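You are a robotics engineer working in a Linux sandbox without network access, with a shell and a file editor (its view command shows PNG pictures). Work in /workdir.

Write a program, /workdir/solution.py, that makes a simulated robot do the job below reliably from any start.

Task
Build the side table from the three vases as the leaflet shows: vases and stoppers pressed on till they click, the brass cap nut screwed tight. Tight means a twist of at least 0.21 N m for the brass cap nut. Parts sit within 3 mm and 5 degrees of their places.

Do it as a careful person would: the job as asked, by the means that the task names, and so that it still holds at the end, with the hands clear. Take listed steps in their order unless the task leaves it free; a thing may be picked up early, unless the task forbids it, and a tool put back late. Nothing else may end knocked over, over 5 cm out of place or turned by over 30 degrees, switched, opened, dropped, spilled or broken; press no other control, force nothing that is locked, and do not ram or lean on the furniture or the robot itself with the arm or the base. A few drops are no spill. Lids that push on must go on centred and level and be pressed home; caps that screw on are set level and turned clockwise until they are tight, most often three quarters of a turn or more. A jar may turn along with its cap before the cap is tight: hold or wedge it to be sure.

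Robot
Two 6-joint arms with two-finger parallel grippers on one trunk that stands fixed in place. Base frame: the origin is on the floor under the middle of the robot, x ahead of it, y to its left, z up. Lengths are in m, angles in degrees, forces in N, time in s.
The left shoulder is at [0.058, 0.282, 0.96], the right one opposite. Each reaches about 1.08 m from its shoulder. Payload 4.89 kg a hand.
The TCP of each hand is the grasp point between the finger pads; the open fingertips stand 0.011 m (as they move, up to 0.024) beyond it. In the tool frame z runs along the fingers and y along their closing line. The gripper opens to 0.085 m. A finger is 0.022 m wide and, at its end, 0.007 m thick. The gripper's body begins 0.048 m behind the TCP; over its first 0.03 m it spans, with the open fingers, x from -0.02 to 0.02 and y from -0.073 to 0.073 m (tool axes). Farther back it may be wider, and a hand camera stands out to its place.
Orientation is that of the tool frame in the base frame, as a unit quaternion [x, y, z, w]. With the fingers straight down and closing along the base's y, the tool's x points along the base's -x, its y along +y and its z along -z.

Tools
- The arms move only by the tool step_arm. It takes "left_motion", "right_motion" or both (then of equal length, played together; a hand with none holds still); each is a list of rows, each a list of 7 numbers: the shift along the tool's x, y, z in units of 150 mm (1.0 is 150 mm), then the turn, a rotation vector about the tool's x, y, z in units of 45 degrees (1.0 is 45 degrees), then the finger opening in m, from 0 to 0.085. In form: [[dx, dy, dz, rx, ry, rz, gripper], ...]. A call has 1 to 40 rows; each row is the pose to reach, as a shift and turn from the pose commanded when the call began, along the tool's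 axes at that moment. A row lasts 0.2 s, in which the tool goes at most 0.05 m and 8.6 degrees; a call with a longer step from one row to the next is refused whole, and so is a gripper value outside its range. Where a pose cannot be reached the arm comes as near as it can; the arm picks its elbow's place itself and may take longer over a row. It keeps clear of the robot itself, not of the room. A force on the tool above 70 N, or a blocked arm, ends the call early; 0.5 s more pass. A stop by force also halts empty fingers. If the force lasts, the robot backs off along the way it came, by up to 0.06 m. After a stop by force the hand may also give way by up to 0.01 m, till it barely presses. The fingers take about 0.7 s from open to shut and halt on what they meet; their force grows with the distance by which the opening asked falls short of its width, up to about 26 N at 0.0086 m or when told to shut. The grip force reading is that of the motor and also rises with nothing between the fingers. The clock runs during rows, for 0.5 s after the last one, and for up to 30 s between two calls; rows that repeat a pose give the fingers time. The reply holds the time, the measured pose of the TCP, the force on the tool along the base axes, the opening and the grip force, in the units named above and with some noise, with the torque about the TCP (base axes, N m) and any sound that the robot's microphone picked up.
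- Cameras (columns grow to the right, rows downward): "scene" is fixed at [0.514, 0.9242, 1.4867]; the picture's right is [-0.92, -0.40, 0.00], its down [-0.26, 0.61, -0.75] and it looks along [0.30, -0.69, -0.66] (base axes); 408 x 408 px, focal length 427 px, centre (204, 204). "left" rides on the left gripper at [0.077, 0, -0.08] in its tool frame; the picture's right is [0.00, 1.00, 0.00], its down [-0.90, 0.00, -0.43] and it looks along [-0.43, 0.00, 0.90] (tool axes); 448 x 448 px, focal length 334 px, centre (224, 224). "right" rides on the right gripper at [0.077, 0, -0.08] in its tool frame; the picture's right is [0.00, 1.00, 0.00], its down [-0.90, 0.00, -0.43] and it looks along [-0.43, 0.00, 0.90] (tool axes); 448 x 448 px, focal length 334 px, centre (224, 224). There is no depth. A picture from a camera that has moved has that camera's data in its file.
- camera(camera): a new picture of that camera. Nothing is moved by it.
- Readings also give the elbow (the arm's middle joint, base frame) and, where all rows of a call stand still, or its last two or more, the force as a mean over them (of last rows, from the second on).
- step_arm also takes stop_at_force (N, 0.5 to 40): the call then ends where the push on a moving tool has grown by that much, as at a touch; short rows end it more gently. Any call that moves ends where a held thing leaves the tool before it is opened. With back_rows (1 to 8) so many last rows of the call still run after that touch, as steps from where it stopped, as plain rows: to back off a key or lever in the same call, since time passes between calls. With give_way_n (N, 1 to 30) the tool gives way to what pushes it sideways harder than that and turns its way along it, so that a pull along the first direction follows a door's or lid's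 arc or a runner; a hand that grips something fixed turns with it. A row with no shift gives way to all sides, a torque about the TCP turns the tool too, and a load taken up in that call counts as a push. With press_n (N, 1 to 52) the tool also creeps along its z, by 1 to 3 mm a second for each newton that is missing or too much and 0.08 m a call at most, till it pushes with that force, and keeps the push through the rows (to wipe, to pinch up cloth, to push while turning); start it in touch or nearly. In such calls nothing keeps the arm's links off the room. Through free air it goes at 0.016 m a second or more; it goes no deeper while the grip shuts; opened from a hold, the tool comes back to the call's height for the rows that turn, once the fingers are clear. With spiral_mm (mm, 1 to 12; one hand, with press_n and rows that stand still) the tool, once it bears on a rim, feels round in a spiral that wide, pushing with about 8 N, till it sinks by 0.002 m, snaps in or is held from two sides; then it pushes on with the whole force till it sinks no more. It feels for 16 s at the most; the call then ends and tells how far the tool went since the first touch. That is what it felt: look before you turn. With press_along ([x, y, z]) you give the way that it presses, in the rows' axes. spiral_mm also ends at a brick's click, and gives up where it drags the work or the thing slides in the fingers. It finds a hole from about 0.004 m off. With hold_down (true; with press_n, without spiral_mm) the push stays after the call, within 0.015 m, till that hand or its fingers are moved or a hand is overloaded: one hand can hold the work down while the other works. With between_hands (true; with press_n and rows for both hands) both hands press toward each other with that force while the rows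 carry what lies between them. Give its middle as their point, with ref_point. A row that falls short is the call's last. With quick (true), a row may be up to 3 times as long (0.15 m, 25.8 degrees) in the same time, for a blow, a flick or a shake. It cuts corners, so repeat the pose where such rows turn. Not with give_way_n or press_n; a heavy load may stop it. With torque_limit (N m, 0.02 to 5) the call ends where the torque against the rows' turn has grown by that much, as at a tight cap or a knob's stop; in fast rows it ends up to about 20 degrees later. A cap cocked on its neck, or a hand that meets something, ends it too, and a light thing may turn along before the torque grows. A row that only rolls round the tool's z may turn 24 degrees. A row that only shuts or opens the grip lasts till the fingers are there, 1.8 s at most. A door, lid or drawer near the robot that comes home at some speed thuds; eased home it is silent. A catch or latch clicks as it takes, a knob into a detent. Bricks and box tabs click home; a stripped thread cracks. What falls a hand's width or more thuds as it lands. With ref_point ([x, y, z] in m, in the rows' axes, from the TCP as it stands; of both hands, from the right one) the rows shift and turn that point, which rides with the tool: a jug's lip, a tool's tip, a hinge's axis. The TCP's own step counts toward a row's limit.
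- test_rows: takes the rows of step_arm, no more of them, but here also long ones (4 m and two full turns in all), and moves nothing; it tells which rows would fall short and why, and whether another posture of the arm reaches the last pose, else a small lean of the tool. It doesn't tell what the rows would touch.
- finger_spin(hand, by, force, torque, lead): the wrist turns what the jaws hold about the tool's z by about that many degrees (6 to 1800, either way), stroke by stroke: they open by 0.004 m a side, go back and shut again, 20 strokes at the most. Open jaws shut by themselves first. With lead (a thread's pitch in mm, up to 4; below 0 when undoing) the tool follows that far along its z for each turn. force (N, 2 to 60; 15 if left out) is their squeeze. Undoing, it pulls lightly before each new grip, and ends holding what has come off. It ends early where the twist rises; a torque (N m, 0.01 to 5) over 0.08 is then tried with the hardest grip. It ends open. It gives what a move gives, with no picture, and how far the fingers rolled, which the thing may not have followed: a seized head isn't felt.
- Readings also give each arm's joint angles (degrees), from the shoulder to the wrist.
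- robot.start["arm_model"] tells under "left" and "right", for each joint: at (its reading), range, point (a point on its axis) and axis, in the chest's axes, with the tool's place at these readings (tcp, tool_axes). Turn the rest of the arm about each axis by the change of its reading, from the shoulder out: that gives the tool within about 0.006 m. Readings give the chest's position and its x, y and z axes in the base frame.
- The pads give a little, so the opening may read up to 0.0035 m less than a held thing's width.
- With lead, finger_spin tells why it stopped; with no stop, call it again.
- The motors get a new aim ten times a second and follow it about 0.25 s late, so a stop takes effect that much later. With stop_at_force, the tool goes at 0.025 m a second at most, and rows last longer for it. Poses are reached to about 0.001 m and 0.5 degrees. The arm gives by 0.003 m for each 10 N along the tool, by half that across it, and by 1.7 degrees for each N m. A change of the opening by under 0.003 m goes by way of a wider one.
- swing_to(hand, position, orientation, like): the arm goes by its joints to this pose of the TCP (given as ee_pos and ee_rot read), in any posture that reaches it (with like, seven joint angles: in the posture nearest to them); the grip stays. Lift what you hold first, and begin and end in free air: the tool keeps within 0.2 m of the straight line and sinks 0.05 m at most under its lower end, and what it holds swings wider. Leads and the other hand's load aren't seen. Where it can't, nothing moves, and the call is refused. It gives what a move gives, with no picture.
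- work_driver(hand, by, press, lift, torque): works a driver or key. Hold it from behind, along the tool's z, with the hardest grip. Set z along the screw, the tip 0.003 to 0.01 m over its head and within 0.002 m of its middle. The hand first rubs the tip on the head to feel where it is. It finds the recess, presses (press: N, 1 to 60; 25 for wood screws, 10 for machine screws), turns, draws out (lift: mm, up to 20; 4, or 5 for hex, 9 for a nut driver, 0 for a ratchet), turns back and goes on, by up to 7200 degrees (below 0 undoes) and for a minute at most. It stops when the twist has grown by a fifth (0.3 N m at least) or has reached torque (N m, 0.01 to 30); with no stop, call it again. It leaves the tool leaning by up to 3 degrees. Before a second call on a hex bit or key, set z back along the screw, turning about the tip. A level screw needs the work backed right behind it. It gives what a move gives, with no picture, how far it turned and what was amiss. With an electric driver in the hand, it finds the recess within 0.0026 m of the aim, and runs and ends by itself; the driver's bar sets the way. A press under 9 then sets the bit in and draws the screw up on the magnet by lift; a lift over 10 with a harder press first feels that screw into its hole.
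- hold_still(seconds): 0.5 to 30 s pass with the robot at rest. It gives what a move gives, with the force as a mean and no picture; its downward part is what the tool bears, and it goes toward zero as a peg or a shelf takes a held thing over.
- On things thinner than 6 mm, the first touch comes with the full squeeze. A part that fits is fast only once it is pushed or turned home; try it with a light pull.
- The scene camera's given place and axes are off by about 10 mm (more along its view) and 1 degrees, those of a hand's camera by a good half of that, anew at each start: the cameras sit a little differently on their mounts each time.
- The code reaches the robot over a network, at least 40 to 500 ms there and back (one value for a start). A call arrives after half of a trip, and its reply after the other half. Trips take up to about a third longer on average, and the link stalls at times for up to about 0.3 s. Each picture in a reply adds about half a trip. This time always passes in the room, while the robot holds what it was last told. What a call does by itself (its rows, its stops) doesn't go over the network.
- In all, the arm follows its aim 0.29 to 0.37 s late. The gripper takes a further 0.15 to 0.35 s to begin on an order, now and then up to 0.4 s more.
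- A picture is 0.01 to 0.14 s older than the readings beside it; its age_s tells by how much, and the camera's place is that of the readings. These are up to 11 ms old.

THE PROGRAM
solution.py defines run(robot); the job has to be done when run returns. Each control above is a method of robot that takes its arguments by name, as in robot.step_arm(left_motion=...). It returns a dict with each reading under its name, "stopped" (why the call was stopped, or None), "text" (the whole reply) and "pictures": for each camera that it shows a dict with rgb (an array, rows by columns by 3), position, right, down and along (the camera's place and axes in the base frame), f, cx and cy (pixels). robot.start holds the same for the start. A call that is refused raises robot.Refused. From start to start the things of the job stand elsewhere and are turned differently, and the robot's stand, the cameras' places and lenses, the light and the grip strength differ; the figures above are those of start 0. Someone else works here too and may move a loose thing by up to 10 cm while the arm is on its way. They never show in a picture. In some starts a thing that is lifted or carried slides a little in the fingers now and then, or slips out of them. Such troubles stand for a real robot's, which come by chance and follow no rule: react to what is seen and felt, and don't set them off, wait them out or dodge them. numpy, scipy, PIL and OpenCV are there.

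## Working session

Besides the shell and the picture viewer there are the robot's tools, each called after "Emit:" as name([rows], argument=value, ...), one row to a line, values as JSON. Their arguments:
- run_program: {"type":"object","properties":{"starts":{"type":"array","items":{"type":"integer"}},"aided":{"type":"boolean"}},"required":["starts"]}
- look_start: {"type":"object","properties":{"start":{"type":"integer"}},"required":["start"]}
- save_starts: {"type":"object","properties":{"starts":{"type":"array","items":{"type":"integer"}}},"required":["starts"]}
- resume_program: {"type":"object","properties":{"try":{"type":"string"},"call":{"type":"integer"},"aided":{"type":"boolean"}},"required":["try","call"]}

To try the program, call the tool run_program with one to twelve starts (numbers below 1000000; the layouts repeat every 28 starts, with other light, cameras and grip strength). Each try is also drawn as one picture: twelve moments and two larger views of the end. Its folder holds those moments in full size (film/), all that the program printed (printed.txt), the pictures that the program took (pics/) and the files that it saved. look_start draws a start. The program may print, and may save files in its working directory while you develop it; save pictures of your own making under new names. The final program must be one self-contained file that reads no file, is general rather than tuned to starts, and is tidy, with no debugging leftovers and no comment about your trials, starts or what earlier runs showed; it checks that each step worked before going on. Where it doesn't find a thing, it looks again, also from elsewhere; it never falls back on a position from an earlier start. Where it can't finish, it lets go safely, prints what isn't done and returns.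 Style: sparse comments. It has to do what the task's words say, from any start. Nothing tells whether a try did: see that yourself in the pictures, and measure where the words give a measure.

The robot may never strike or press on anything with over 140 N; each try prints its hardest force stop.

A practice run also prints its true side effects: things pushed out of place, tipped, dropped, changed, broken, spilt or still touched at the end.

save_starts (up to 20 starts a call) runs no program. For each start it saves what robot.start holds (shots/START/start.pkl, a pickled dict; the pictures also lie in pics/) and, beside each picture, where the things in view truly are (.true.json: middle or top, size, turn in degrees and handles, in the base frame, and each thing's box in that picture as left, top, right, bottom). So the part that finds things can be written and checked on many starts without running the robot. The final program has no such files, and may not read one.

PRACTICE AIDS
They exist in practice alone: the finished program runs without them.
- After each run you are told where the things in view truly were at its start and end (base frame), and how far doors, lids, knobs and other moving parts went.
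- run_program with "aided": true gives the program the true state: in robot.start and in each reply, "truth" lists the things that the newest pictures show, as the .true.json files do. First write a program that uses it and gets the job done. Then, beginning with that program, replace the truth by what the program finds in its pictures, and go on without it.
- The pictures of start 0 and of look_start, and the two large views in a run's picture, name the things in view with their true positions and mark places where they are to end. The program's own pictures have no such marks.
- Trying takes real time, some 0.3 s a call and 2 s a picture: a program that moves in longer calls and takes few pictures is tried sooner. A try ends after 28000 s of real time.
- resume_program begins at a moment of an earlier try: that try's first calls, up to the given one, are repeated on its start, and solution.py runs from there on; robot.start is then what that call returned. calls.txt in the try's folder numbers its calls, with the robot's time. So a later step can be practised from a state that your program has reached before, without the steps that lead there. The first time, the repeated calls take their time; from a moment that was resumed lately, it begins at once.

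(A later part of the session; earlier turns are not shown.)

```bash
cd /workdir && cat src/a_head.py src/b_arm.py src/c_parts.py
```

```text
"""Builds the vase side table: base, three vases with stoppers, oak top, cap nut."""
import contextlib
import functools
import itertools

import cv2
import numpy as np
from scipy.optimize import least_squares
from scipy.sparse.csgraph import dijkstra
from scipy.spatial.transform import Rotation

UP = np.array([0.0, 0.0, 1.0])
TABLE = 0.74
FIRST_LOOK = (0.8, 0.2)
OPEN = 0.085
SURE, LIKELY = 0.55, 0.42  # shares of an outline that a picture bears out
BLOCKED = 100
ATTEMPTS = 8
ASKEW, TIPPING = 7, 72
ENGAGED = 0.0095
GIVE = 0.0006  # m per N
THREAD, PITCH = 0.0077, 0.00125
TILTS = (45, 38, 52, 30, 58, 66, 20, 10)
CAMERA = np.array([0.077, 0.0, -0.08])
SURFACE_TINT = np.array([0.06, 0.11, -0.45])
GAZE = np.array([-0.43, 0.0, 0.9])
SPINS = Rotation.from_rotvec(np.outer(np.arange(0, 360, 15), UP), degrees=True).as_matrix()


class Trouble(Exception):
    """A step did not work."""


def unit(v):
    return v / np.maximum(np.linalg.norm(v, axis=-1, keepdims=True), 1e-12)


def turn(vector):
    return Rotation.from_rotvec(vector).as_matrix()


def turn_of(matrix):
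    return Rotation.from_matrix(matrix).as_rotvec()


def heading(yaw):
    return np.array([np.cos(np.radians(yaw)), np.sin(np.radians(yaw)), 0.0])


def dot(a, b):
    return (a * b).sum(-1)


def frame(pose):
    """Tool axes of poses given as x, y, z, yaw, tilt from straight down, roll."""
    angles = np.asarray(pose, float)[..., 3:] * [1, -1, 1] + [0, 180, 0]
    return Rotation.from_euler("ZYZ", angles, degrees=True).as_matrix()


def angles_of(axes, yaw, roll=0):
    """Yaw, tilt and roll of tool axes, in the form that is nearest to the given yaw and roll."""
    a, b, c = Rotation.from_matrix(axes).as_euler("ZYZ", degrees=True).T
    flips = np.round((a - yaw) / 180)
    a, c = a - 180 * flips, c - 180 * flips
    return np.stack([a, (180 - b) * (-1) ** flips, c - 360 * np.round((c - a + yaw - roll) / 360)], -1)


def leaning(yaw, lean):
    return Rotation.from_euler("ZY", [yaw, lean], degrees=True).as_matrix()


def sampled(waypoints, step, angle=7.5):
    """Poses along the waypoints, the first one left out."""
    path = []
    for a, b in zip(waypoints, waypoints[1:]):
        axes = frame(np.linspace(a, b, 13))
        sweep = 12 * np.linalg.norm(turn_of(axes[1:] @ axes[:-1].transpose(0, 2, 1)), axis=1).max()
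        count = int(max(np.linalg.norm(np.subtract(b, a)[:3]) / step, np.degrees(sweep) / angle)) + 1
        path.append(np.linspace(a, b, count + 1)[1:])
    return np.concatenate(path)


def arc(start, end):
    return np.linspace(start, end, int(abs(end - start) / 7.2) + 2)[1:]


def shifted(pose, shift):
    return np.r_[pose[:3] + shift, pose[3:]]


def fingertip(width):
    return 0.024 - 0.013 * abs(width / OPEN) ** 2.4


class Rig:
    """The robot with its newest readings and the sounds it has picked up."""

    def __init__(self, robot):
        self.robot = robot
        self.readings = dict(robot.start)
        self.sounds = ""
        self.arms = Arm(self, "left"), Arm(self, "right")

    def call(self, tool, **arguments):
        try:
            reply = getattr(self.robot, tool)(**arguments)
        except self.robot.Refused as refusal:
            raise Trouble(f"{tool} was refused: {refusal}") from refusal
        self.readings.update(reply)
        self.sounds += str(reply.get("heard", ""))
        return reply


class Arm:
    LOW = np.array([-100, -90, 10, -60, 25, -173])
    HIGH = np.array([62, 100, 148, 265, 142, 173])

    def __init__(self, rig, side):
        self.rig, self.side = rig, side
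        self.sign = 1 if side == "left" else -1
        self.angles = np.zeros(3)
        self.opening = OPEN
        self.mount = np.zeros(6)
        self.held = self.held_foot = self.held_axes = None

    def read(self, name):
        return np.array(self.rig.readings[f"{self.side}_{name}"], float)

    @property
    def other(self):
        return self.rig.arms[self.sign > 0]

    @property
    def place(self):
        return self.read("ee_pos")

    @property
    def axes(self):
        return Rotation.from_quat(self.read("ee_rot")).as_matrix()

    @property
    def pose(self):
        return np.r_[self.place, self.angles]

    @property
    def width(self):
        return float(self.read("grip_width"))

    @property
    def wrist(self):
        return 1 if self.read("joint angles")[5] > 0 else -1

    def boxes(self):
        """The corners of boxes round the fingers and the palm."""
        half, tip = self.width / 2, fingertip(self.width)
        boxes = [((-.011, .011), (half, half + .008), (-.03, tip)),
                 ((-.013, .013), (half + .005, half + .015), (-.04, tip - .012)),
                 ((-.02, .02), (half, half + .06), (-.06, tip - .04)),
                 ((-.02, .02), (0, .05), (-.06, -.048))]
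        return [self.place + np.array(list(itertools.product(*box))) * [1, side, 1] @ self.axes.T
                for box in boxes for side in (1, -1)]

    def bearing(self, point):
        """The yaw of the arm's plane when it reaches for a point."""
        x, y = point[0] - 0.06, 0.42 - self.sign * point[1]
        return -self.sign * np.degrees(np.arctan2(y, x) - np.arcsin(0.134 / np.hypot(x, y)))

    def solve(self, poses, wrist=1):
        """Joint angles, spare reach and points along wrist and forearm for each pose."""
        mirror = np.array([1, -self.sign, 1])
        shoulder = np.array([0.06, -0.42, 0.96])
        axes = frame(poses)
        x, z = axes[:, :, 0] * mirror, axes[:, :, 2] * mirror
        outer = poses[:, :3] * mirror - 0.242 * z - shoulder
        q1 = np.arctan2(outer[:, 1], outer[:, 0]) - np.arcsin(0.134 / np.hypot(*outer.T[:2]).clip(0.135))
        ahead = np.column_stack([np.cos(q1), np.sin(q1), 0 * q1])
        inward = np.cross(UP, ahead)
        link = wrist * unit(np.cross(z, inward))
        inner = outer - 0.1 * link
        span = np.hypot(dot(inner, ahead), inner[:, 2])
        q3 = np.arccos(np.clip((span**2 - 0.425**2 - 0.392**2) / (2 * 0.425 * 0.392), -1, 1))
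        q2 = np.arctan2(dot(inner, ahead), inner[:, 2]) - np.arctan2(0.392 * np.sin(q3), 0.425 + 0.392 * np.cos(q3))
        q4 = q2 + q3 + np.arctan2(link[:, 2], dot(link, ahead))
        q5 = wrist * np.arccos(dot(z, inward).clip(-1, 1))
        q6 = np.arctan2(dot(np.cross(x, link), z), -dot(link, x))
        joints = np.degrees([q1, q2, q3, q4, q5, q6]).T
        if wrist > 0:
            wound = self.sign * (poses[:, 3] - poses[:, 5]) + joints[:, 0]
            joints[:, 5] += 360 * np.round((wound - joints[:, 5]) / 360)
        elbow = 0.425 * (np.sin(q2)[:, None] * ahead + np.cos(q2)[:, None] * UP)
        end = inner - 0.127 * inward
        points = [outer, (outer + inner) / 2, inner, (inner + end) / 2, *np.linspace(end, elbow, 7)[:4]]
        return joints, 0.817 - span, (np.stack(points, 1) + shoulder) * mirror

    def follow(self, path, settle=1, **options):
        """Plays the poses; tells why it stopped, or None."""
        for poses in np.array_split(path, (len(path) - 1) // 22 + 1):
            poses = np.r_[poses, poses[-1:].repeat(settle, 0)]
            if np.linalg.norm(turn_of(self.axes.T @ frame(poses[0]))) > np.radians(8.4):
                poses = np.r_[[self.pose], poses]
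            shifts = (poses[:, :3] - self.place) @ self.axes
            turns = np.degrees(turn_of(self.axes.T @ frame(poses)))
            try:
                reply = self.play(np.c_[shifts / 0.15, turns / 45], **options)
            finally:
                misses = np.c_[poses[:, :3] - self.place, 0.3 * turn_of(self.axes.T @ frame(poses))]
                self.angles = poses[np.linalg.norm(misses, axis=1).argmin(), 3:]
            if any("out of reach" in key for key in reply):
                raise Trouble(f"the {self.side} arm fell short")
            if reply["stopped"]:
                return reply["stopped"]
        return None

    def play(self, rows, **options):
        motion = [[*map(float, row), float(self.opening)] for row in rows]
        reply = self.rig.call("step_arm", **{f"{self.side}_motion": motion}, **options)
        if self.held:
            self.carry_along()
            if self.width < 0.5 * self.held.girth:
                self.held = None
                raise Trouble("it slipped out of the fingers")
        return reply

    def go(self, *waypoints, step=0.04, **options):
        return self.follow(sampled([self.pose, *waypoints], step), **options)

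    def nudge(self, shift, **options):
        return self.play([np.r_[shift @ self.axes / 0.15, 0, 0, 0]] * 4, **options)

    def rest(self, seconds=0.6):
        """The mean force on the tool at rest."""
        self.rig.call("hold_still", seconds=seconds)
        return self.read("force")

    def grip(self, opening):
        self.opening, self.held = opening, None
        self.play(np.zeros((2, 6)))

    def take(self, part):
        self.held = part
        self.held_foot, self.held_axes = (part.foot - self.place) @ self.axes, self.axes.T @ part.axes

    def carry_along(self):
        self.held.foot, self.held.axes = self.place + self.axes @ self.held_foot, self.axes @ self.held_axes

    def carrying(self, foot, yaw=None):
        """The pose that holds the carried part upright with its foot at this place."""
        angles = np.r_[self.angles[0] if yaw is None else yaw, self.angles[1:]]
        axes = frame(np.r_[foot, angles])
        axes = turn(np.cross(axes @ self.held_axes[:, 2], UP)) @ axes
        return np.r_[foot - axes @ self.held_foot, angles_of(axes, angles[0], angles[2])]

    def picture(self):
        return Picture(self, self.rig.call("camera", camera=self.side)["pictures"][self.side])

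    def swing(self, pose, wrist):
        joints = self.solve(pose[None], wrist)[0][0]
        self.rig.call("swing_to", hand=self.side, position=pose[:3].tolist(), like=np.insert(joints, 2, 0).tolist(),
                      orientation=Rotation.from_matrix(frame(pose)).as_quat().tolist())
        self.angles = pose[3:]
        if self.wrist != wrist or np.linalg.norm(self.place - pose[:3]) > 0.02:
            raise Trouble(f"the {self.side} arm did not swing over")


def revolved(profile, count):
    """Points on the rings of a profile of (height, radius) pairs."""
    angles = np.linspace(0, 2 * np.pi, count, endpoint=False)
    return np.array([(r * np.cos(a), r * np.sin(a), z) for z, r in profile for a in angles])


class Part:
    """A turned part, made of convex lumps and sharp rings given as (height, radius) pairs in mm.

    It is gripped at the height waist, where it is girth wide. It goes sink deep into the
    part below, carries the next one at the height seat, and waits rest above the work surface.
    If it can fall over, its axis leans by the angle side when it lies on its side.
    """

    def __init__(self, name, colour, lumps, seat, waist=0, girth=0, sink=0, rest=0, side=0):
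        self.name, self.colour, self.side = name, colour, side
        self.seat, self.waist, self.girth, self.sink = np.array([seat, waist, girth, sink]) / 1000
        self.rest = TABLE + rest / 1000
        self.lumps = [np.array(lump, float) / 1000 for lump in lumps]
        self.shells = [revolved(lump, 72) for lump in self.lumps]
        self.radius, self.belly = max((r, z) for z, r in self.lumps[0])
        self.stand(np.zeros(3))

    def resting(self, place, axes):
        lowest = min((shell @ axes[2]).min() for shell in self.shells)
        return np.r_[place[:2] - self.belly * axes[:2, 2], self.rest - lowest], axes

    def stand(self, place):
        self.foot, self.axes = self.resting(place, np.eye(3))

    @property
    def middle(self):
        return self.world(self.belly * UP)

    @property
    def handle(self):
        """The point for the finger pads to meet at."""
        x, y, z = self.world(self.waist * UP)
        return np.array([x, y, max(z, TABLE + 0.0115)])

    @property
    def lean(self):
        return np.degrees(np.arccos(self.axes[2, 2].clip(-1, 1)))

    def world(self, points):
        return self.foot + points @ self.axes.T

    def place_for(self, part):
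        return self.world((self.seat - part.sink) * UP)

    def join(self, part):
        self.lumps += [lump + [self.seat - part.sink, 0] for lump in part.lumps if lump[0, 0] >= part.sink]
        self.shells = [revolved(lump, 72) for lump in self.lumps]
        self.seat += part.seat - part.sink


def vase(colour, radius):
    body = [(0, .5), (.12, .635), (.28, .783), (.5, .91), (.7, .972), (.88, .99), (1.05, .99), (1.25, .952),
            (1.45, .875), (1.68, .72), (1.85, .523)]
    lip = [(2.25, .41), (2.34, .503), (2.4, .49)]
    lumps = [radius * np.array(body), radius * np.array(lip), [(2.4 * radius, .296 * radius + 2)]]
    return Part(f"{colour} vase", colour, lumps, 2.4 * radius, waist=2.34 * radius, girth=1.01 * radius, side=78)


def stopper(colour, radius, peg):
    plug = [(0, .55 * radius - 2), (2, .55 * radius), (15, .55 * radius)]
    lumps = [[(15, radius - .6), (26.5, radius - .4)], [(26, radius - .4)], peg, plug]
    return Part(f"{colour} stopper", colour, lumps, 27, waist=23, girth=2 * radius, sink=15, side=76 - radius)


def kit():
    """The parts in the leaflet's order."""
    peg, stud = [(27, 4.8), (43, 4.8), (45, 3)], [(27, 3.8), (47, 3.8), (49, 2.5)]
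    base = [[(0, 103), (2, 104.8), (21, 104.8), (28, 100.1)], [(z + 1, r) for z, r in peg]]
    top = [[(0, 122.5), (2.5, 125), (10, 125), (12, 123)], [(10.3, 125)], [(12, 4.7)]]
    nut = [[(0, 15), (1.1, 16), (13, 16), (16.1, 13.1)], [(16.1, 13.1)], [(0, 15)]]
    return [
        Part("base", "wood", base, 28),
        vase("white", 55), stopper("white", 29, peg),
        vase("teal", 49), stopper("teal", 26, peg),
        vase("yellow", 43), stopper("yellow", 23, stud),
        Part("oak top", "wood", top, 12, waist=6, girth=12, rest=50),
        Part("cap nut", "yellow", nut, 16, waist=11.5, girth=31.5, side=88),
    ]
```

Emit:
run_program(starts=[320,321,322,323,324,325,326,327,328,329,330,331])

```text
start 320: the program ran to its end; ended at 900 s after 365 calls; force stops 0; side effects: none; picture: runs/043_start320/film.png
truly, at the start (base frame, m): round table base middle [0.746, 0.114, 0.763], turned -82.0 degrees; oak table top middle [0.75, 0.4, 0.796], turned -90.0 degrees; white vase middle [1.006, -0.096, 0.806], turned 159.0 degrees; white stopper middle [0.615, -0.275, 0.762], turned -151.0 degrees; teal vase middle [0.878, -0.252, 0.799], turned -106.0 degrees; teal stopper middle [0.718, -0.201, 0.762], turned 81.0 degrees; yellow vase middle [0.717, -0.089, 0.792], turned -174.0 degrees; yellow stopper middle [0.621, -0.154, 0.764], turned 8.0 degrees; brass cap nut middle [0.629, -0.055, 0.748], turned -147.0 degrees
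truly, at the end (base frame, m): round table base middle [0.746, 0.113, 0.763], turned -82.0 degrees; oak table top middle [0.746, 0.114, 1.163], turned -114.0 degrees; white vase middle [0.746, 0.113, 0.834], turned 177.0 degrees; yellow stopper middle [0.746, 0.113, 1.155], turned 29.0 degrees; brass cap nut middle [0.746, 0.113, 1.178], turned -95.0 degrees
teal vase: it is not where it was
The cap nut holds a twist of 0.35 N m.
The side table is built.

start 321: the program ran to its end; ended at 813 s after 372 calls; force stops 0; side effects: none; picture: runs/043_start321/film.png
truly, at the start (base frame, m): round table base middle [0.806, 0.168, 0.763], turned -98.0 degrees; oak table top middle [0.75, 0.45, 0.796], turned -90.0 degrees; white vase middle [0.883, -0.043, 0.806], turned -90.0 degrees; white stopper middle [1.005, -0.089, 0.762], turned 24.0 degrees; teal vase middle [0.832, -0.183, 0.799], turned -5.0 degrees; teal stopper middle [0.725, -0.197, 0.762], turned -65.0 degrees; yellow vase middle [0.711, -0.035, 0.792], turned -104.0 degrees; yellow stopper middle [0.635, 0.057, 0.764], turned 85.0 degrees; brass cap nut middle [0.645, -0.133, 0.748], turned 105.0 degrees
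truly, at the end (base frame, m): round table base middle [0.805, 0.168, 0.763], turned -97.0 degrees; oak table top middle [0.806, 0.168, 1.163], turned -108.0 degrees; white vase middle [0.805, 0.168, 0.834], turned -77.0 degrees; white stopper middle [0.805, 0.168, 0.908], turned 7.0 degrees; teal vase middle [0.805, 0.168, 0.971], turned 16.0 degrees; teal stopper middle [0.805, 0.168, 1.037], turned -40.0 degrees; yellow vase middle [0.805, 0.168, 1.094], turned -96.0 degrees; yellow stopper middle [0.805, 0.168, 1.155], turned 102.0 degrees; brass cap nut middle [0.805, 0.168, 1.178], turned 93.0 degrees
yellow stopper: it is not where it was
The cap nut holds a twist of 0.37 N m.
The side table is built.

start 322: the program ran to its end; ended at 754 s after 349 calls; force stops 0; side effects: none; picture: runs/043_start322/film.png
truly, at the start (base frame, m): round table base middle [0.771, 0.217, 0.763], turned -90.0 degrees; oak table top middle [0.75, 0.5, 0.796], turned -90.0 degrees; white vase middle [0.879, 0.035, 0.806], turned -94.0 degrees; white stopper middle [0.643, -0.12, 0.762], turned -178.0 degrees; teal vase middle [0.892, -0.105, 0.799], turned 3.0 degrees; teal stopper middle [0.788, -0.125, 0.762], turned -109.0 degrees; yellow vase middle [0.733, 0.0, 0.792], turned -105.0 degrees; yellow stopper middle [0.591, -0.041, 0.764], turned 145.0 degrees; brass cap nut middle [0.627, 0.046, 0.748], turned -161.0 degrees; leaflet middle [0.988, 0.467, 0.887], turned -88.0 degrees
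truly, at the end (base frame, m): round table base middle [0.771, 0.217, 0.763], turned -90.0 degrees; oak table top middle [0.77, 0.216, 1.163], turned -106.0 degrees; white vase middle [0.771, 0.217, 0.834], turned -83.0 degrees; white stopper middle [0.771, 0.217, 0.908], turned -165.0 degrees; teal vase middle [0.771, 0.217, 0.971], turned 19.0 degrees; teal stopper middle [0.771, 0.217, 1.037], turned -87.0 degrees; yellow vase middle [0.771, 0.217, 1.094], turned -88.0 degrees; yellow stopper middle [0.771, 0.217, 1.155], turned 170.0 degrees; brass cap nut middle [0.771, 0.217, 1.178], turned 179.0 degrees
The cap nut holds a twist of 0.35 N m.
The side table is built.

start 323: the program ran to its end; ended at 816 s after 349 calls; force stops 0; side effects: none; picture: runs/043_start323/film.png
truly, at the start (base frame, m): round table base middle [0.795, 0.131, 0.763], turned -95.0 degrees; oak table top middle [0.75, 0.4, 0.796], turned -90.0 degrees; white vase middle [0.945, -0.09, 0.806], turned -7.0 degrees; white stopper middle [0.629, -0.062, 0.762], turned -99.0 degrees; teal vase middle [0.827, -0.248, 0.799], turned -58.0 degrees; teal stopper middle [0.7, -0.162, 0.762], turned -167.0 degrees; yellow vase middle [0.724, -0.062, 0.792], turned -87.0 degrees; yellow stopper middle [0.818, -0.109, 0.764], turned -77.0 degrees; brass cap nut middle [0.62, -0.235, 0.748], turned -106.0 degrees
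truly, at the end (base frame, m): round table base middle [0.795, 0.131, 0.763], turned -95.0 degrees; oak table top middle [0.795, 0.132, 1.163], turned -111.0 degrees; white vase middle [0.795, 0.131, 0.834], turned 12.0 degrees; yellow stopper middle [0.795, 0.131, 1.155], turned -61.0 degrees; brass cap nut middle [0.795, 0.132, 1.178], turned -113.0 degrees
teal stopper: it is not where it was
The cap nut holds a twist of 0.37 N m.
The side table is built.

start 324: the program ran to its end; ended at 973 s after 406 calls; force stops 0; side effects: none; picture: runs/043_start324/film.png
truly, at the start (base frame, m): round table base middle [0.783, 0.283, 0.763], turned -94.0 degrees; oak table top middle [0.8, 0.55, 0.796], turned -90.0 degrees; white vase middle [0.913, 0.095, 0.806], turned -95.0 degrees; white stopper middle [0.785, 0.101, 0.762], turned -179.0 degrees; teal vase middle [0.963, -0.089, 0.799], turned -89.0 degrees; teal stopper middle [0.848, -0.078, 0.762], turned 28.0 degrees; yellow vase middle [0.673, -0.098, 0.792], turned 175.0 degrees; yellow stopper middle [0.763, -0.019, 0.764], turned 177.0 degrees; brass cap nut middle [0.67, 0.093, 0.748], turned -68.0 degrees
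truly, at the end (base frame, m): round table base middle [0.783, 0.283, 0.763], turned -94.0 degrees; oak table top middle [0.783, 0.282, 1.163], turned -101.0 degrees; white vase middle [0.783, 0.283, 0.834], turned -96.0 degrees; yellow stopper middle [0.783, 0.283, 1.155], turned -163.0 degrees; brass cap nut middle [0.783, 0.283, 1.178], turned -88.0 degrees
white vase: it slipped out of the fingers
teal vase: it slipped out of the fingers
The cap nut holds a twist of 0.35 N m.
The side table is built.

start 325: the program ran to its end; ended at 859 s after 366 calls; force stops 0; side effects: none; picture: runs/043_start325/film.png
truly, at the start (base frame, m): round table base middle [0.777, 0.187, 0.763], turned -83.0 degrees; oak table top middle [0.75, 0.45, 0.796], turned -90.0 degrees; white vase middle [0.927, -0.024, 0.806], turned -68.0 degrees; white stopper middle [0.741, -0.113, 0.762], turned -78.0 degrees; teal vase middle [0.853, -0.178, 0.799], turned 174.0 degrees; teal stopper middle [0.746, -0.212, 0.762], turned -82.0 degrees; yellow vase middle [0.785, -0.007, 0.792], turned -84.0 degrees; yellow stopper middle [0.648, -0.082, 0.764], turned 44.0 degrees; brass cap nut middle [0.648, -0.203, 0.748], turned 38.0 degrees
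truly, at the end (base frame, m): round table base middle [0.777, 0.187, 0.763], turned -83.0 degrees; oak table top middle [0.777, 0.186, 1.163], turned -108.0 degrees; white vase middle [0.777, 0.187, 0.834], turned -56.0 degrees; white stopper middle [0.777, 0.187, 0.908], turned -85.0 degrees; teal vase middle [0.777, 0.187, 0.971], turned -164.0 degrees; teal stopper middle [0.777, 0.187, 1.037], turned -56.0 degrees; yellow vase middle [0.777, 0.187, 1.094], turned -72.0 degrees; yellow stopper middle [0.777, 0.187, 1.155], turned 67.0 degrees; brass cap nut middle [0.777, 0.187, 1.178], turned 31.0 degrees
yellow vase: it slipped out of the fingers
The cap nut holds a twist of 0.34 N m.
The side table is built.

start 326: the program ran to its end; ended at 878 s after 304 calls; force stops 0; side effects: vt stopper3 on the floor; picture: runs/043_start326/film.png
truly, at the start (base frame, m): round table base middle [0.891, 0.197, 0.763], turned -91.0 degrees; oak table top middle [0.85, 0.45, 0.796], turned -90.0 degrees; white vase middle [1.017, -0.027, 0.806], turned -71.0 degrees; white stopper middle [0.733, 0.007, 0.762], turned 78.0 degrees; teal vase middle [0.915, -0.211, 0.799], turned -72.0 degrees; teal stopper middle [0.815, -0.096, 0.762], turned -164.0 degrees; yellow vase middle [0.854, 0.007, 0.792], turned -20.0 degrees; yellow stopper middle [0.776, -0.208, 0.764], turned 166.0 degrees; brass cap nut middle [0.699, -0.224, 0.748], turned 30.0 degrees
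truly, at the end (base frame, m): round table base middle [0.891, 0.197, 0.763], turned -91.0 degrees; oak table top middle [0.85, 0.45, 0.796], turned -90.0 degrees; white vase middle [0.891, 0.197, 0.834], turned -58.0 degrees; white stopper middle [0.891, 0.197, 0.908], turned 95.0 degrees; teal vase middle [0.891, 0.197, 0.971], turned -53.0 degrees; teal stopper middle [0.891, 0.197, 1.037], turned -149.0 degrees; yellow vase middle [0.891, 0.197, 1.094], turned -8.0 degrees; brass cap nut middle [0.699, -0.224, 0.748], turned 30.0 degrees
yellow stopper: it slipped out of the fingers
yellow stopper: the yellow stopper is nowhere to be seen
yellow stopper: the yellow stopper is nowhere to be seen
yellow stopper: the yellow stopper is nowhere to be seen
yellow stopper: the yellow stopper is nowhere to be seen
yellow stopper: the yellow stopper is nowhere to be seen
yellow stopper: the yellow stopper is nowhere to be seen
yellow stopper: the yellow stopper is nowhere to be seen
Stopped: gave up on the yellow stopper. Not fitted: yellow stopper, oak top, cap nut.

start 327: the program ran to its end; ended at 898 s after 369 calls; force stops 0; side effects: none; picture: runs/043_start327/film.png
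truly, at the start (base frame, m): round table base middle [0.824, 0.237, 0.763], turned -85.0 degrees; oak table top middle [0.75, 0.5, 0.796], turned -90.0 degrees; white vase middle [0.915, 0.029, 0.806], turned -75.0 degrees; white stopper middle [0.641, 0.023, 0.762], turned -93.0 degrees; teal vase middle [0.907, -0.126, 0.799], turned 177.0 degrees; teal stopper middle [0.716, -0.126, 0.762], turned -59.0 degrees; yellow vase middle [0.756, 0.044, 0.792], turned -60.0 degrees; yellow stopper middle [0.636, -0.131, 0.764], turned -165.0 degrees; brass cap nut middle [0.629, 0.221, 0.748], turned -83.0 degrees
truly, at the end (base frame, m): round table base middle [0.825, 0.236, 0.763], turned -85.0 degrees; oak table top middle [0.825, 0.236, 1.163], turned -104.0 degrees; white vase middle [0.825, 0.236, 0.834], turned -62.0 degrees; white stopper middle [0.825, 0.236, 0.908], turned -74.0 degrees; teal vase middle [0.825, 0.236, 0.971], turned -162.0 degrees; teal stopper middle [0.825, 0.236, 1.037], turned 18.0 degrees; yellow vase middle [0.825, 0.236, 1.094], turned -47.0 degrees; yellow stopper middle [0.825, 0.236, 1.155], turned -134.0 degrees; brass cap nut middle [0.825, 0.236, 1.178], turned -117.0 degrees
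teal vase: it is not where it was
The cap nut holds a twist of 0.36 N m.
The side table is built.

start 328: the program ran to its end; ended at 756 s after 335 calls; force stops 0; side effects: none; picture: runs/043_start328/film.png
truly, at the start (base frame, m): round table base middle [0.738, 0.186, 0.763], turned -80.0 degrees; oak table top middle [0.75, 0.45, 0.796], turned -90.0 degrees; white vase middle [0.985, -0.021, 0.806], turned -92.0 degrees; white stopper middle [0.854, -0.02, 0.762], turned 42.0 degrees; teal vase middle [0.824, -0.168, 0.799], turned -65.0 degrees; teal stopper middle [0.685, -0.186, 0.762], turned 108.0 degrees; yellow vase middle [0.723, -0.011, 0.792], turned -84.0 degrees; yellow stopper middle [0.622, 0.002, 0.764], turned -24.0 degrees; brass cap nut middle [0.602, -0.12, 0.748], turned 10.0 degrees
truly, at the end (base frame, m): round table base middle [0.737, 0.186, 0.763], turned -80.0 degrees; oak table top middle [0.737, 0.186, 1.163], turned -109.0 degrees; white vase middle [0.737, 0.186, 0.834], turned -75.0 degrees; white stopper middle [0.737, 0.186, 0.908], turned 57.0 degrees; teal vase middle [0.737, 0.186, 0.971], turned -40.0 degrees; teal stopper middle [0.737, 0.186, 1.037], turned 134.0 degrees; yellow vase middle [0.737, 0.186, 1.094], turned -69.0 degrees; yellow stopper middle [0.737, 0.186, 1.155], turned -7.0 degrees; brass cap nut middle [0.737, 0.186, 1.178], turned 2.0 degrees
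The cap nut holds a twist of 0.34 N m.
The side table is built.

start 329: the program ran to its end; ended at 793 s after 357 calls; force stops 0; side effects: none; picture: runs/043_start329/film.png
truly, at the start (base frame, m): round table base middle [0.823, 0.123, 0.763], turned -90.0 degrees; oak table top middle [0.75, 0.4, 0.796], turned -90.0 degrees; white vase middle [0.899, -0.091, 0.806], turned -85.0 degrees; white stopper middle [0.639, -0.236, 0.762], turned 76.0 degrees; teal vase middle [0.919, -0.227, 0.799], turned -77.0 degrees; teal stopper middle [0.715, -0.126, 0.762], turned -133.0 degrees; yellow vase middle [0.648, 0.027, 0.792], turned -96.0 degrees; yellow stopper middle [0.724, -0.208, 0.764], turned -83.0 degrees; brass cap nut middle [0.618, -0.065, 0.748], turned -26.0 degrees; leaflet middle [1.01, 0.313, 0.887], turned -91.0 degrees
truly, at the end (base frame, m): round table base middle [0.823, 0.123, 0.763], turned -90.0 degrees; oak table top middle [0.823, 0.124, 1.163], turned -112.0 degrees; white vase middle [0.823, 0.123, 0.834], turned -73.0 degrees; white stopper middle [0.823, 0.123, 0.908], turned 103.0 degrees; teal vase middle [0.823, 0.123, 0.971], turned -54.0 degrees; teal stopper middle [0.823, 0.123, 1.037], turned -113.0 degrees; yellow vase middle [0.823, 0.123, 1.094], turned -85.0 degrees; yellow stopper middle [0.823, 0.123, 1.155], turned -59.0 degrees; brass cap nut middle [0.823, 0.123, 1.178], turned -47.0 degrees
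The cap nut holds a twist of 0.45 N m.
The side table is built.

start 330: the program ran to its end; ended at 886 s after 356 calls; force stops 0; side effects: none; picture: runs/043_start330/film.png
truly, at the start (base frame, m): round table base middle [0.742, 0.225, 0.763], turned -84.0 degrees; oak table top middle [0.75, 0.5, 0.796], turned -90.0 degrees; white vase middle [0.967, 0.065, 0.806], turned -114.0 degrees; white stopper middle [0.723, -0.072, 0.762], turned -87.0 degrees; teal vase middle [0.924, -0.118, 0.799], turned 93.0 degrees; teal stopper middle [0.798, -0.114, 0.762], turned -93.0 degrees; yellow vase middle [0.738, 0.034, 0.792], turned 156.0 degrees; yellow stopper middle [0.672, -0.158, 0.764], turned 142.0 degrees; brass cap nut middle [0.621, 0.041, 0.748], turned 6.0 degrees; leaflet middle [0.99, 0.386, 0.887], turned -100.0 degrees
truly, at the end (base frame, m): round table base middle [0.742, 0.226, 0.763], turned -84.0 degrees; oak table top middle [0.742, 0.225, 1.163], turned -106.0 degrees; white vase middle [0.742, 0.226, 0.834], turned -100.0 degrees; teal vase middle [0.742, 0.226, 0.971], turned 125.0 degrees; yellow vase middle [0.742, 0.226, 1.094], turned 171.0 degrees; yellow stopper middle [0.742, 0.226, 1.155], turned 167.0 degrees; brass cap nut middle [0.742, 0.226, 1.178], turned -12.0 degrees
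The cap nut holds a twist of 0.36 N m.
The side table is built.

start 331: the program ran to its end; ended at 860 s after 405 calls; force stops 0; side effects: none; picture: runs/043_start331/film.png
truly, at the start (base frame, m): round table base middle [0.75, 0.135, 0.763], turned -96.0 degrees; oak table top middle [0.75, 0.4, 0.796], turned -90.0 degrees; white vase middle [0.908, -0.069, 0.806], turned -72.0 degrees; white stopper middle [0.64, -0.156, 0.762], turned -120.0 degrees; teal vase middle [0.905, -0.227, 0.799], turned 112.0 degrees; teal stopper middle [0.636, -0.25, 0.762], turned -82.0 degrees; yellow vase middle [0.752, -0.051, 0.792], turned -78.0 degrees; yellow stopper middle [0.736, -0.263, 0.764], turned 67.0 degrees; brass cap nut middle [0.639, -0.045, 0.748], turned -27.0 degrees; leaflet middle [0.984, 0.246, 0.887], turned -87.0 degrees
truly, at the end (base frame, m): round table base middle [0.75, 0.135, 0.763], turned -96.0 degrees; oak table top middle [0.749, 0.135, 1.163], turned -112.0 degrees; yellow stopper middle [0.75, 0.135, 1.155], turned 91.0 degrees; brass cap nut middle [0.75, 0.135, 1.178], turned -46.0 degrees
The cap nut holds a twist of 0.30 N m.
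The side table is built.
```

View /workdir/runs/043_start326/film.png

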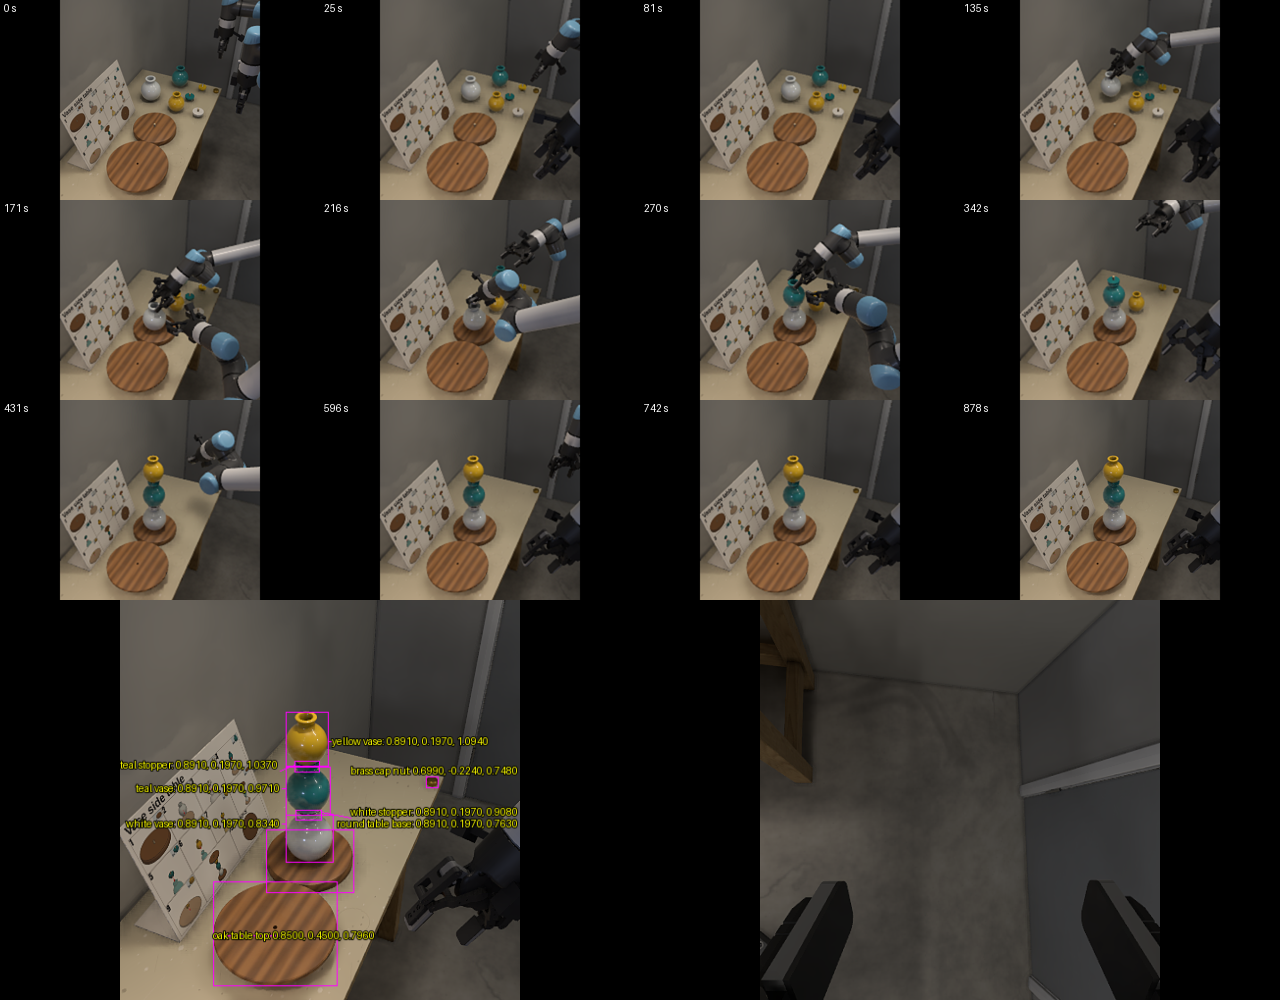

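```bash
cd /workdir; ls runs/043_start326 runs/043_start326/pics | head -30; cut -c1-260 runs/043_start326/calls.txt | sed -n 170,215p
```

```text
runs/043_start326:
calls.txt
film
film.png
pics
printed.txt
solution.py

runs/043_start326/pics:
000_left.json
000_left.png
000_right.json
000_right.png
000_scene.json
000_scene.png
001_left.json
001_left.png
002_right.json
002_right.png
004_left.json
004_left.png
007_right.json
007_right.png
009_left.json
009_left.png
012_left.json
012_left.png
014_left.json
014_left.png
017_left.json
170 389.0 s step_arm
171 390.6 s step_arm
172 392.2 s step_arm
173 393.9 s step_arm
174 396.5 s step_arm
175 398.1 s step_arm
176 402.3 s step_arm
177 405.3 s step_arm
178 405.5 s camera
179 408.6 s step_arm
180 412.1 s step_arm
181 415.5 s step_arm
182 415.7 s camera
183 418.6 s step_arm
184 418.8 s camera
185 421.8 s step_arm
186 421.9 s camera
187 424.6 s step_arm
188 426.4 s step_arm
189 431.1 s step_arm
190 433.9 s step_arm
191 435.6 s step_arm
192 440.6 s step_arm
193 443.8 s step_arm
194 443.9 s camera
195 447.7 s step_arm
196 447.8 s camera
197 457.0 s step_arm
198 457.2 s camera
199 464.1 s step_arm
200 464.2 s camera
201 473.5 s step_arm
202 473.7 s camera
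203 482.5 s step_arm
204 482.6 s camera
205 489.6 s step_arm
206 493.9 s step_arm
207 494.0 s camera
208 502.7 s step_arm
209 506.0 s step_arm
210 506.1 s camera
211 509.9 s step_arm
212 510.0 s camera
213 518.8 s step_arm
214 519.0 s camera
215 525.4 s step_arm
```

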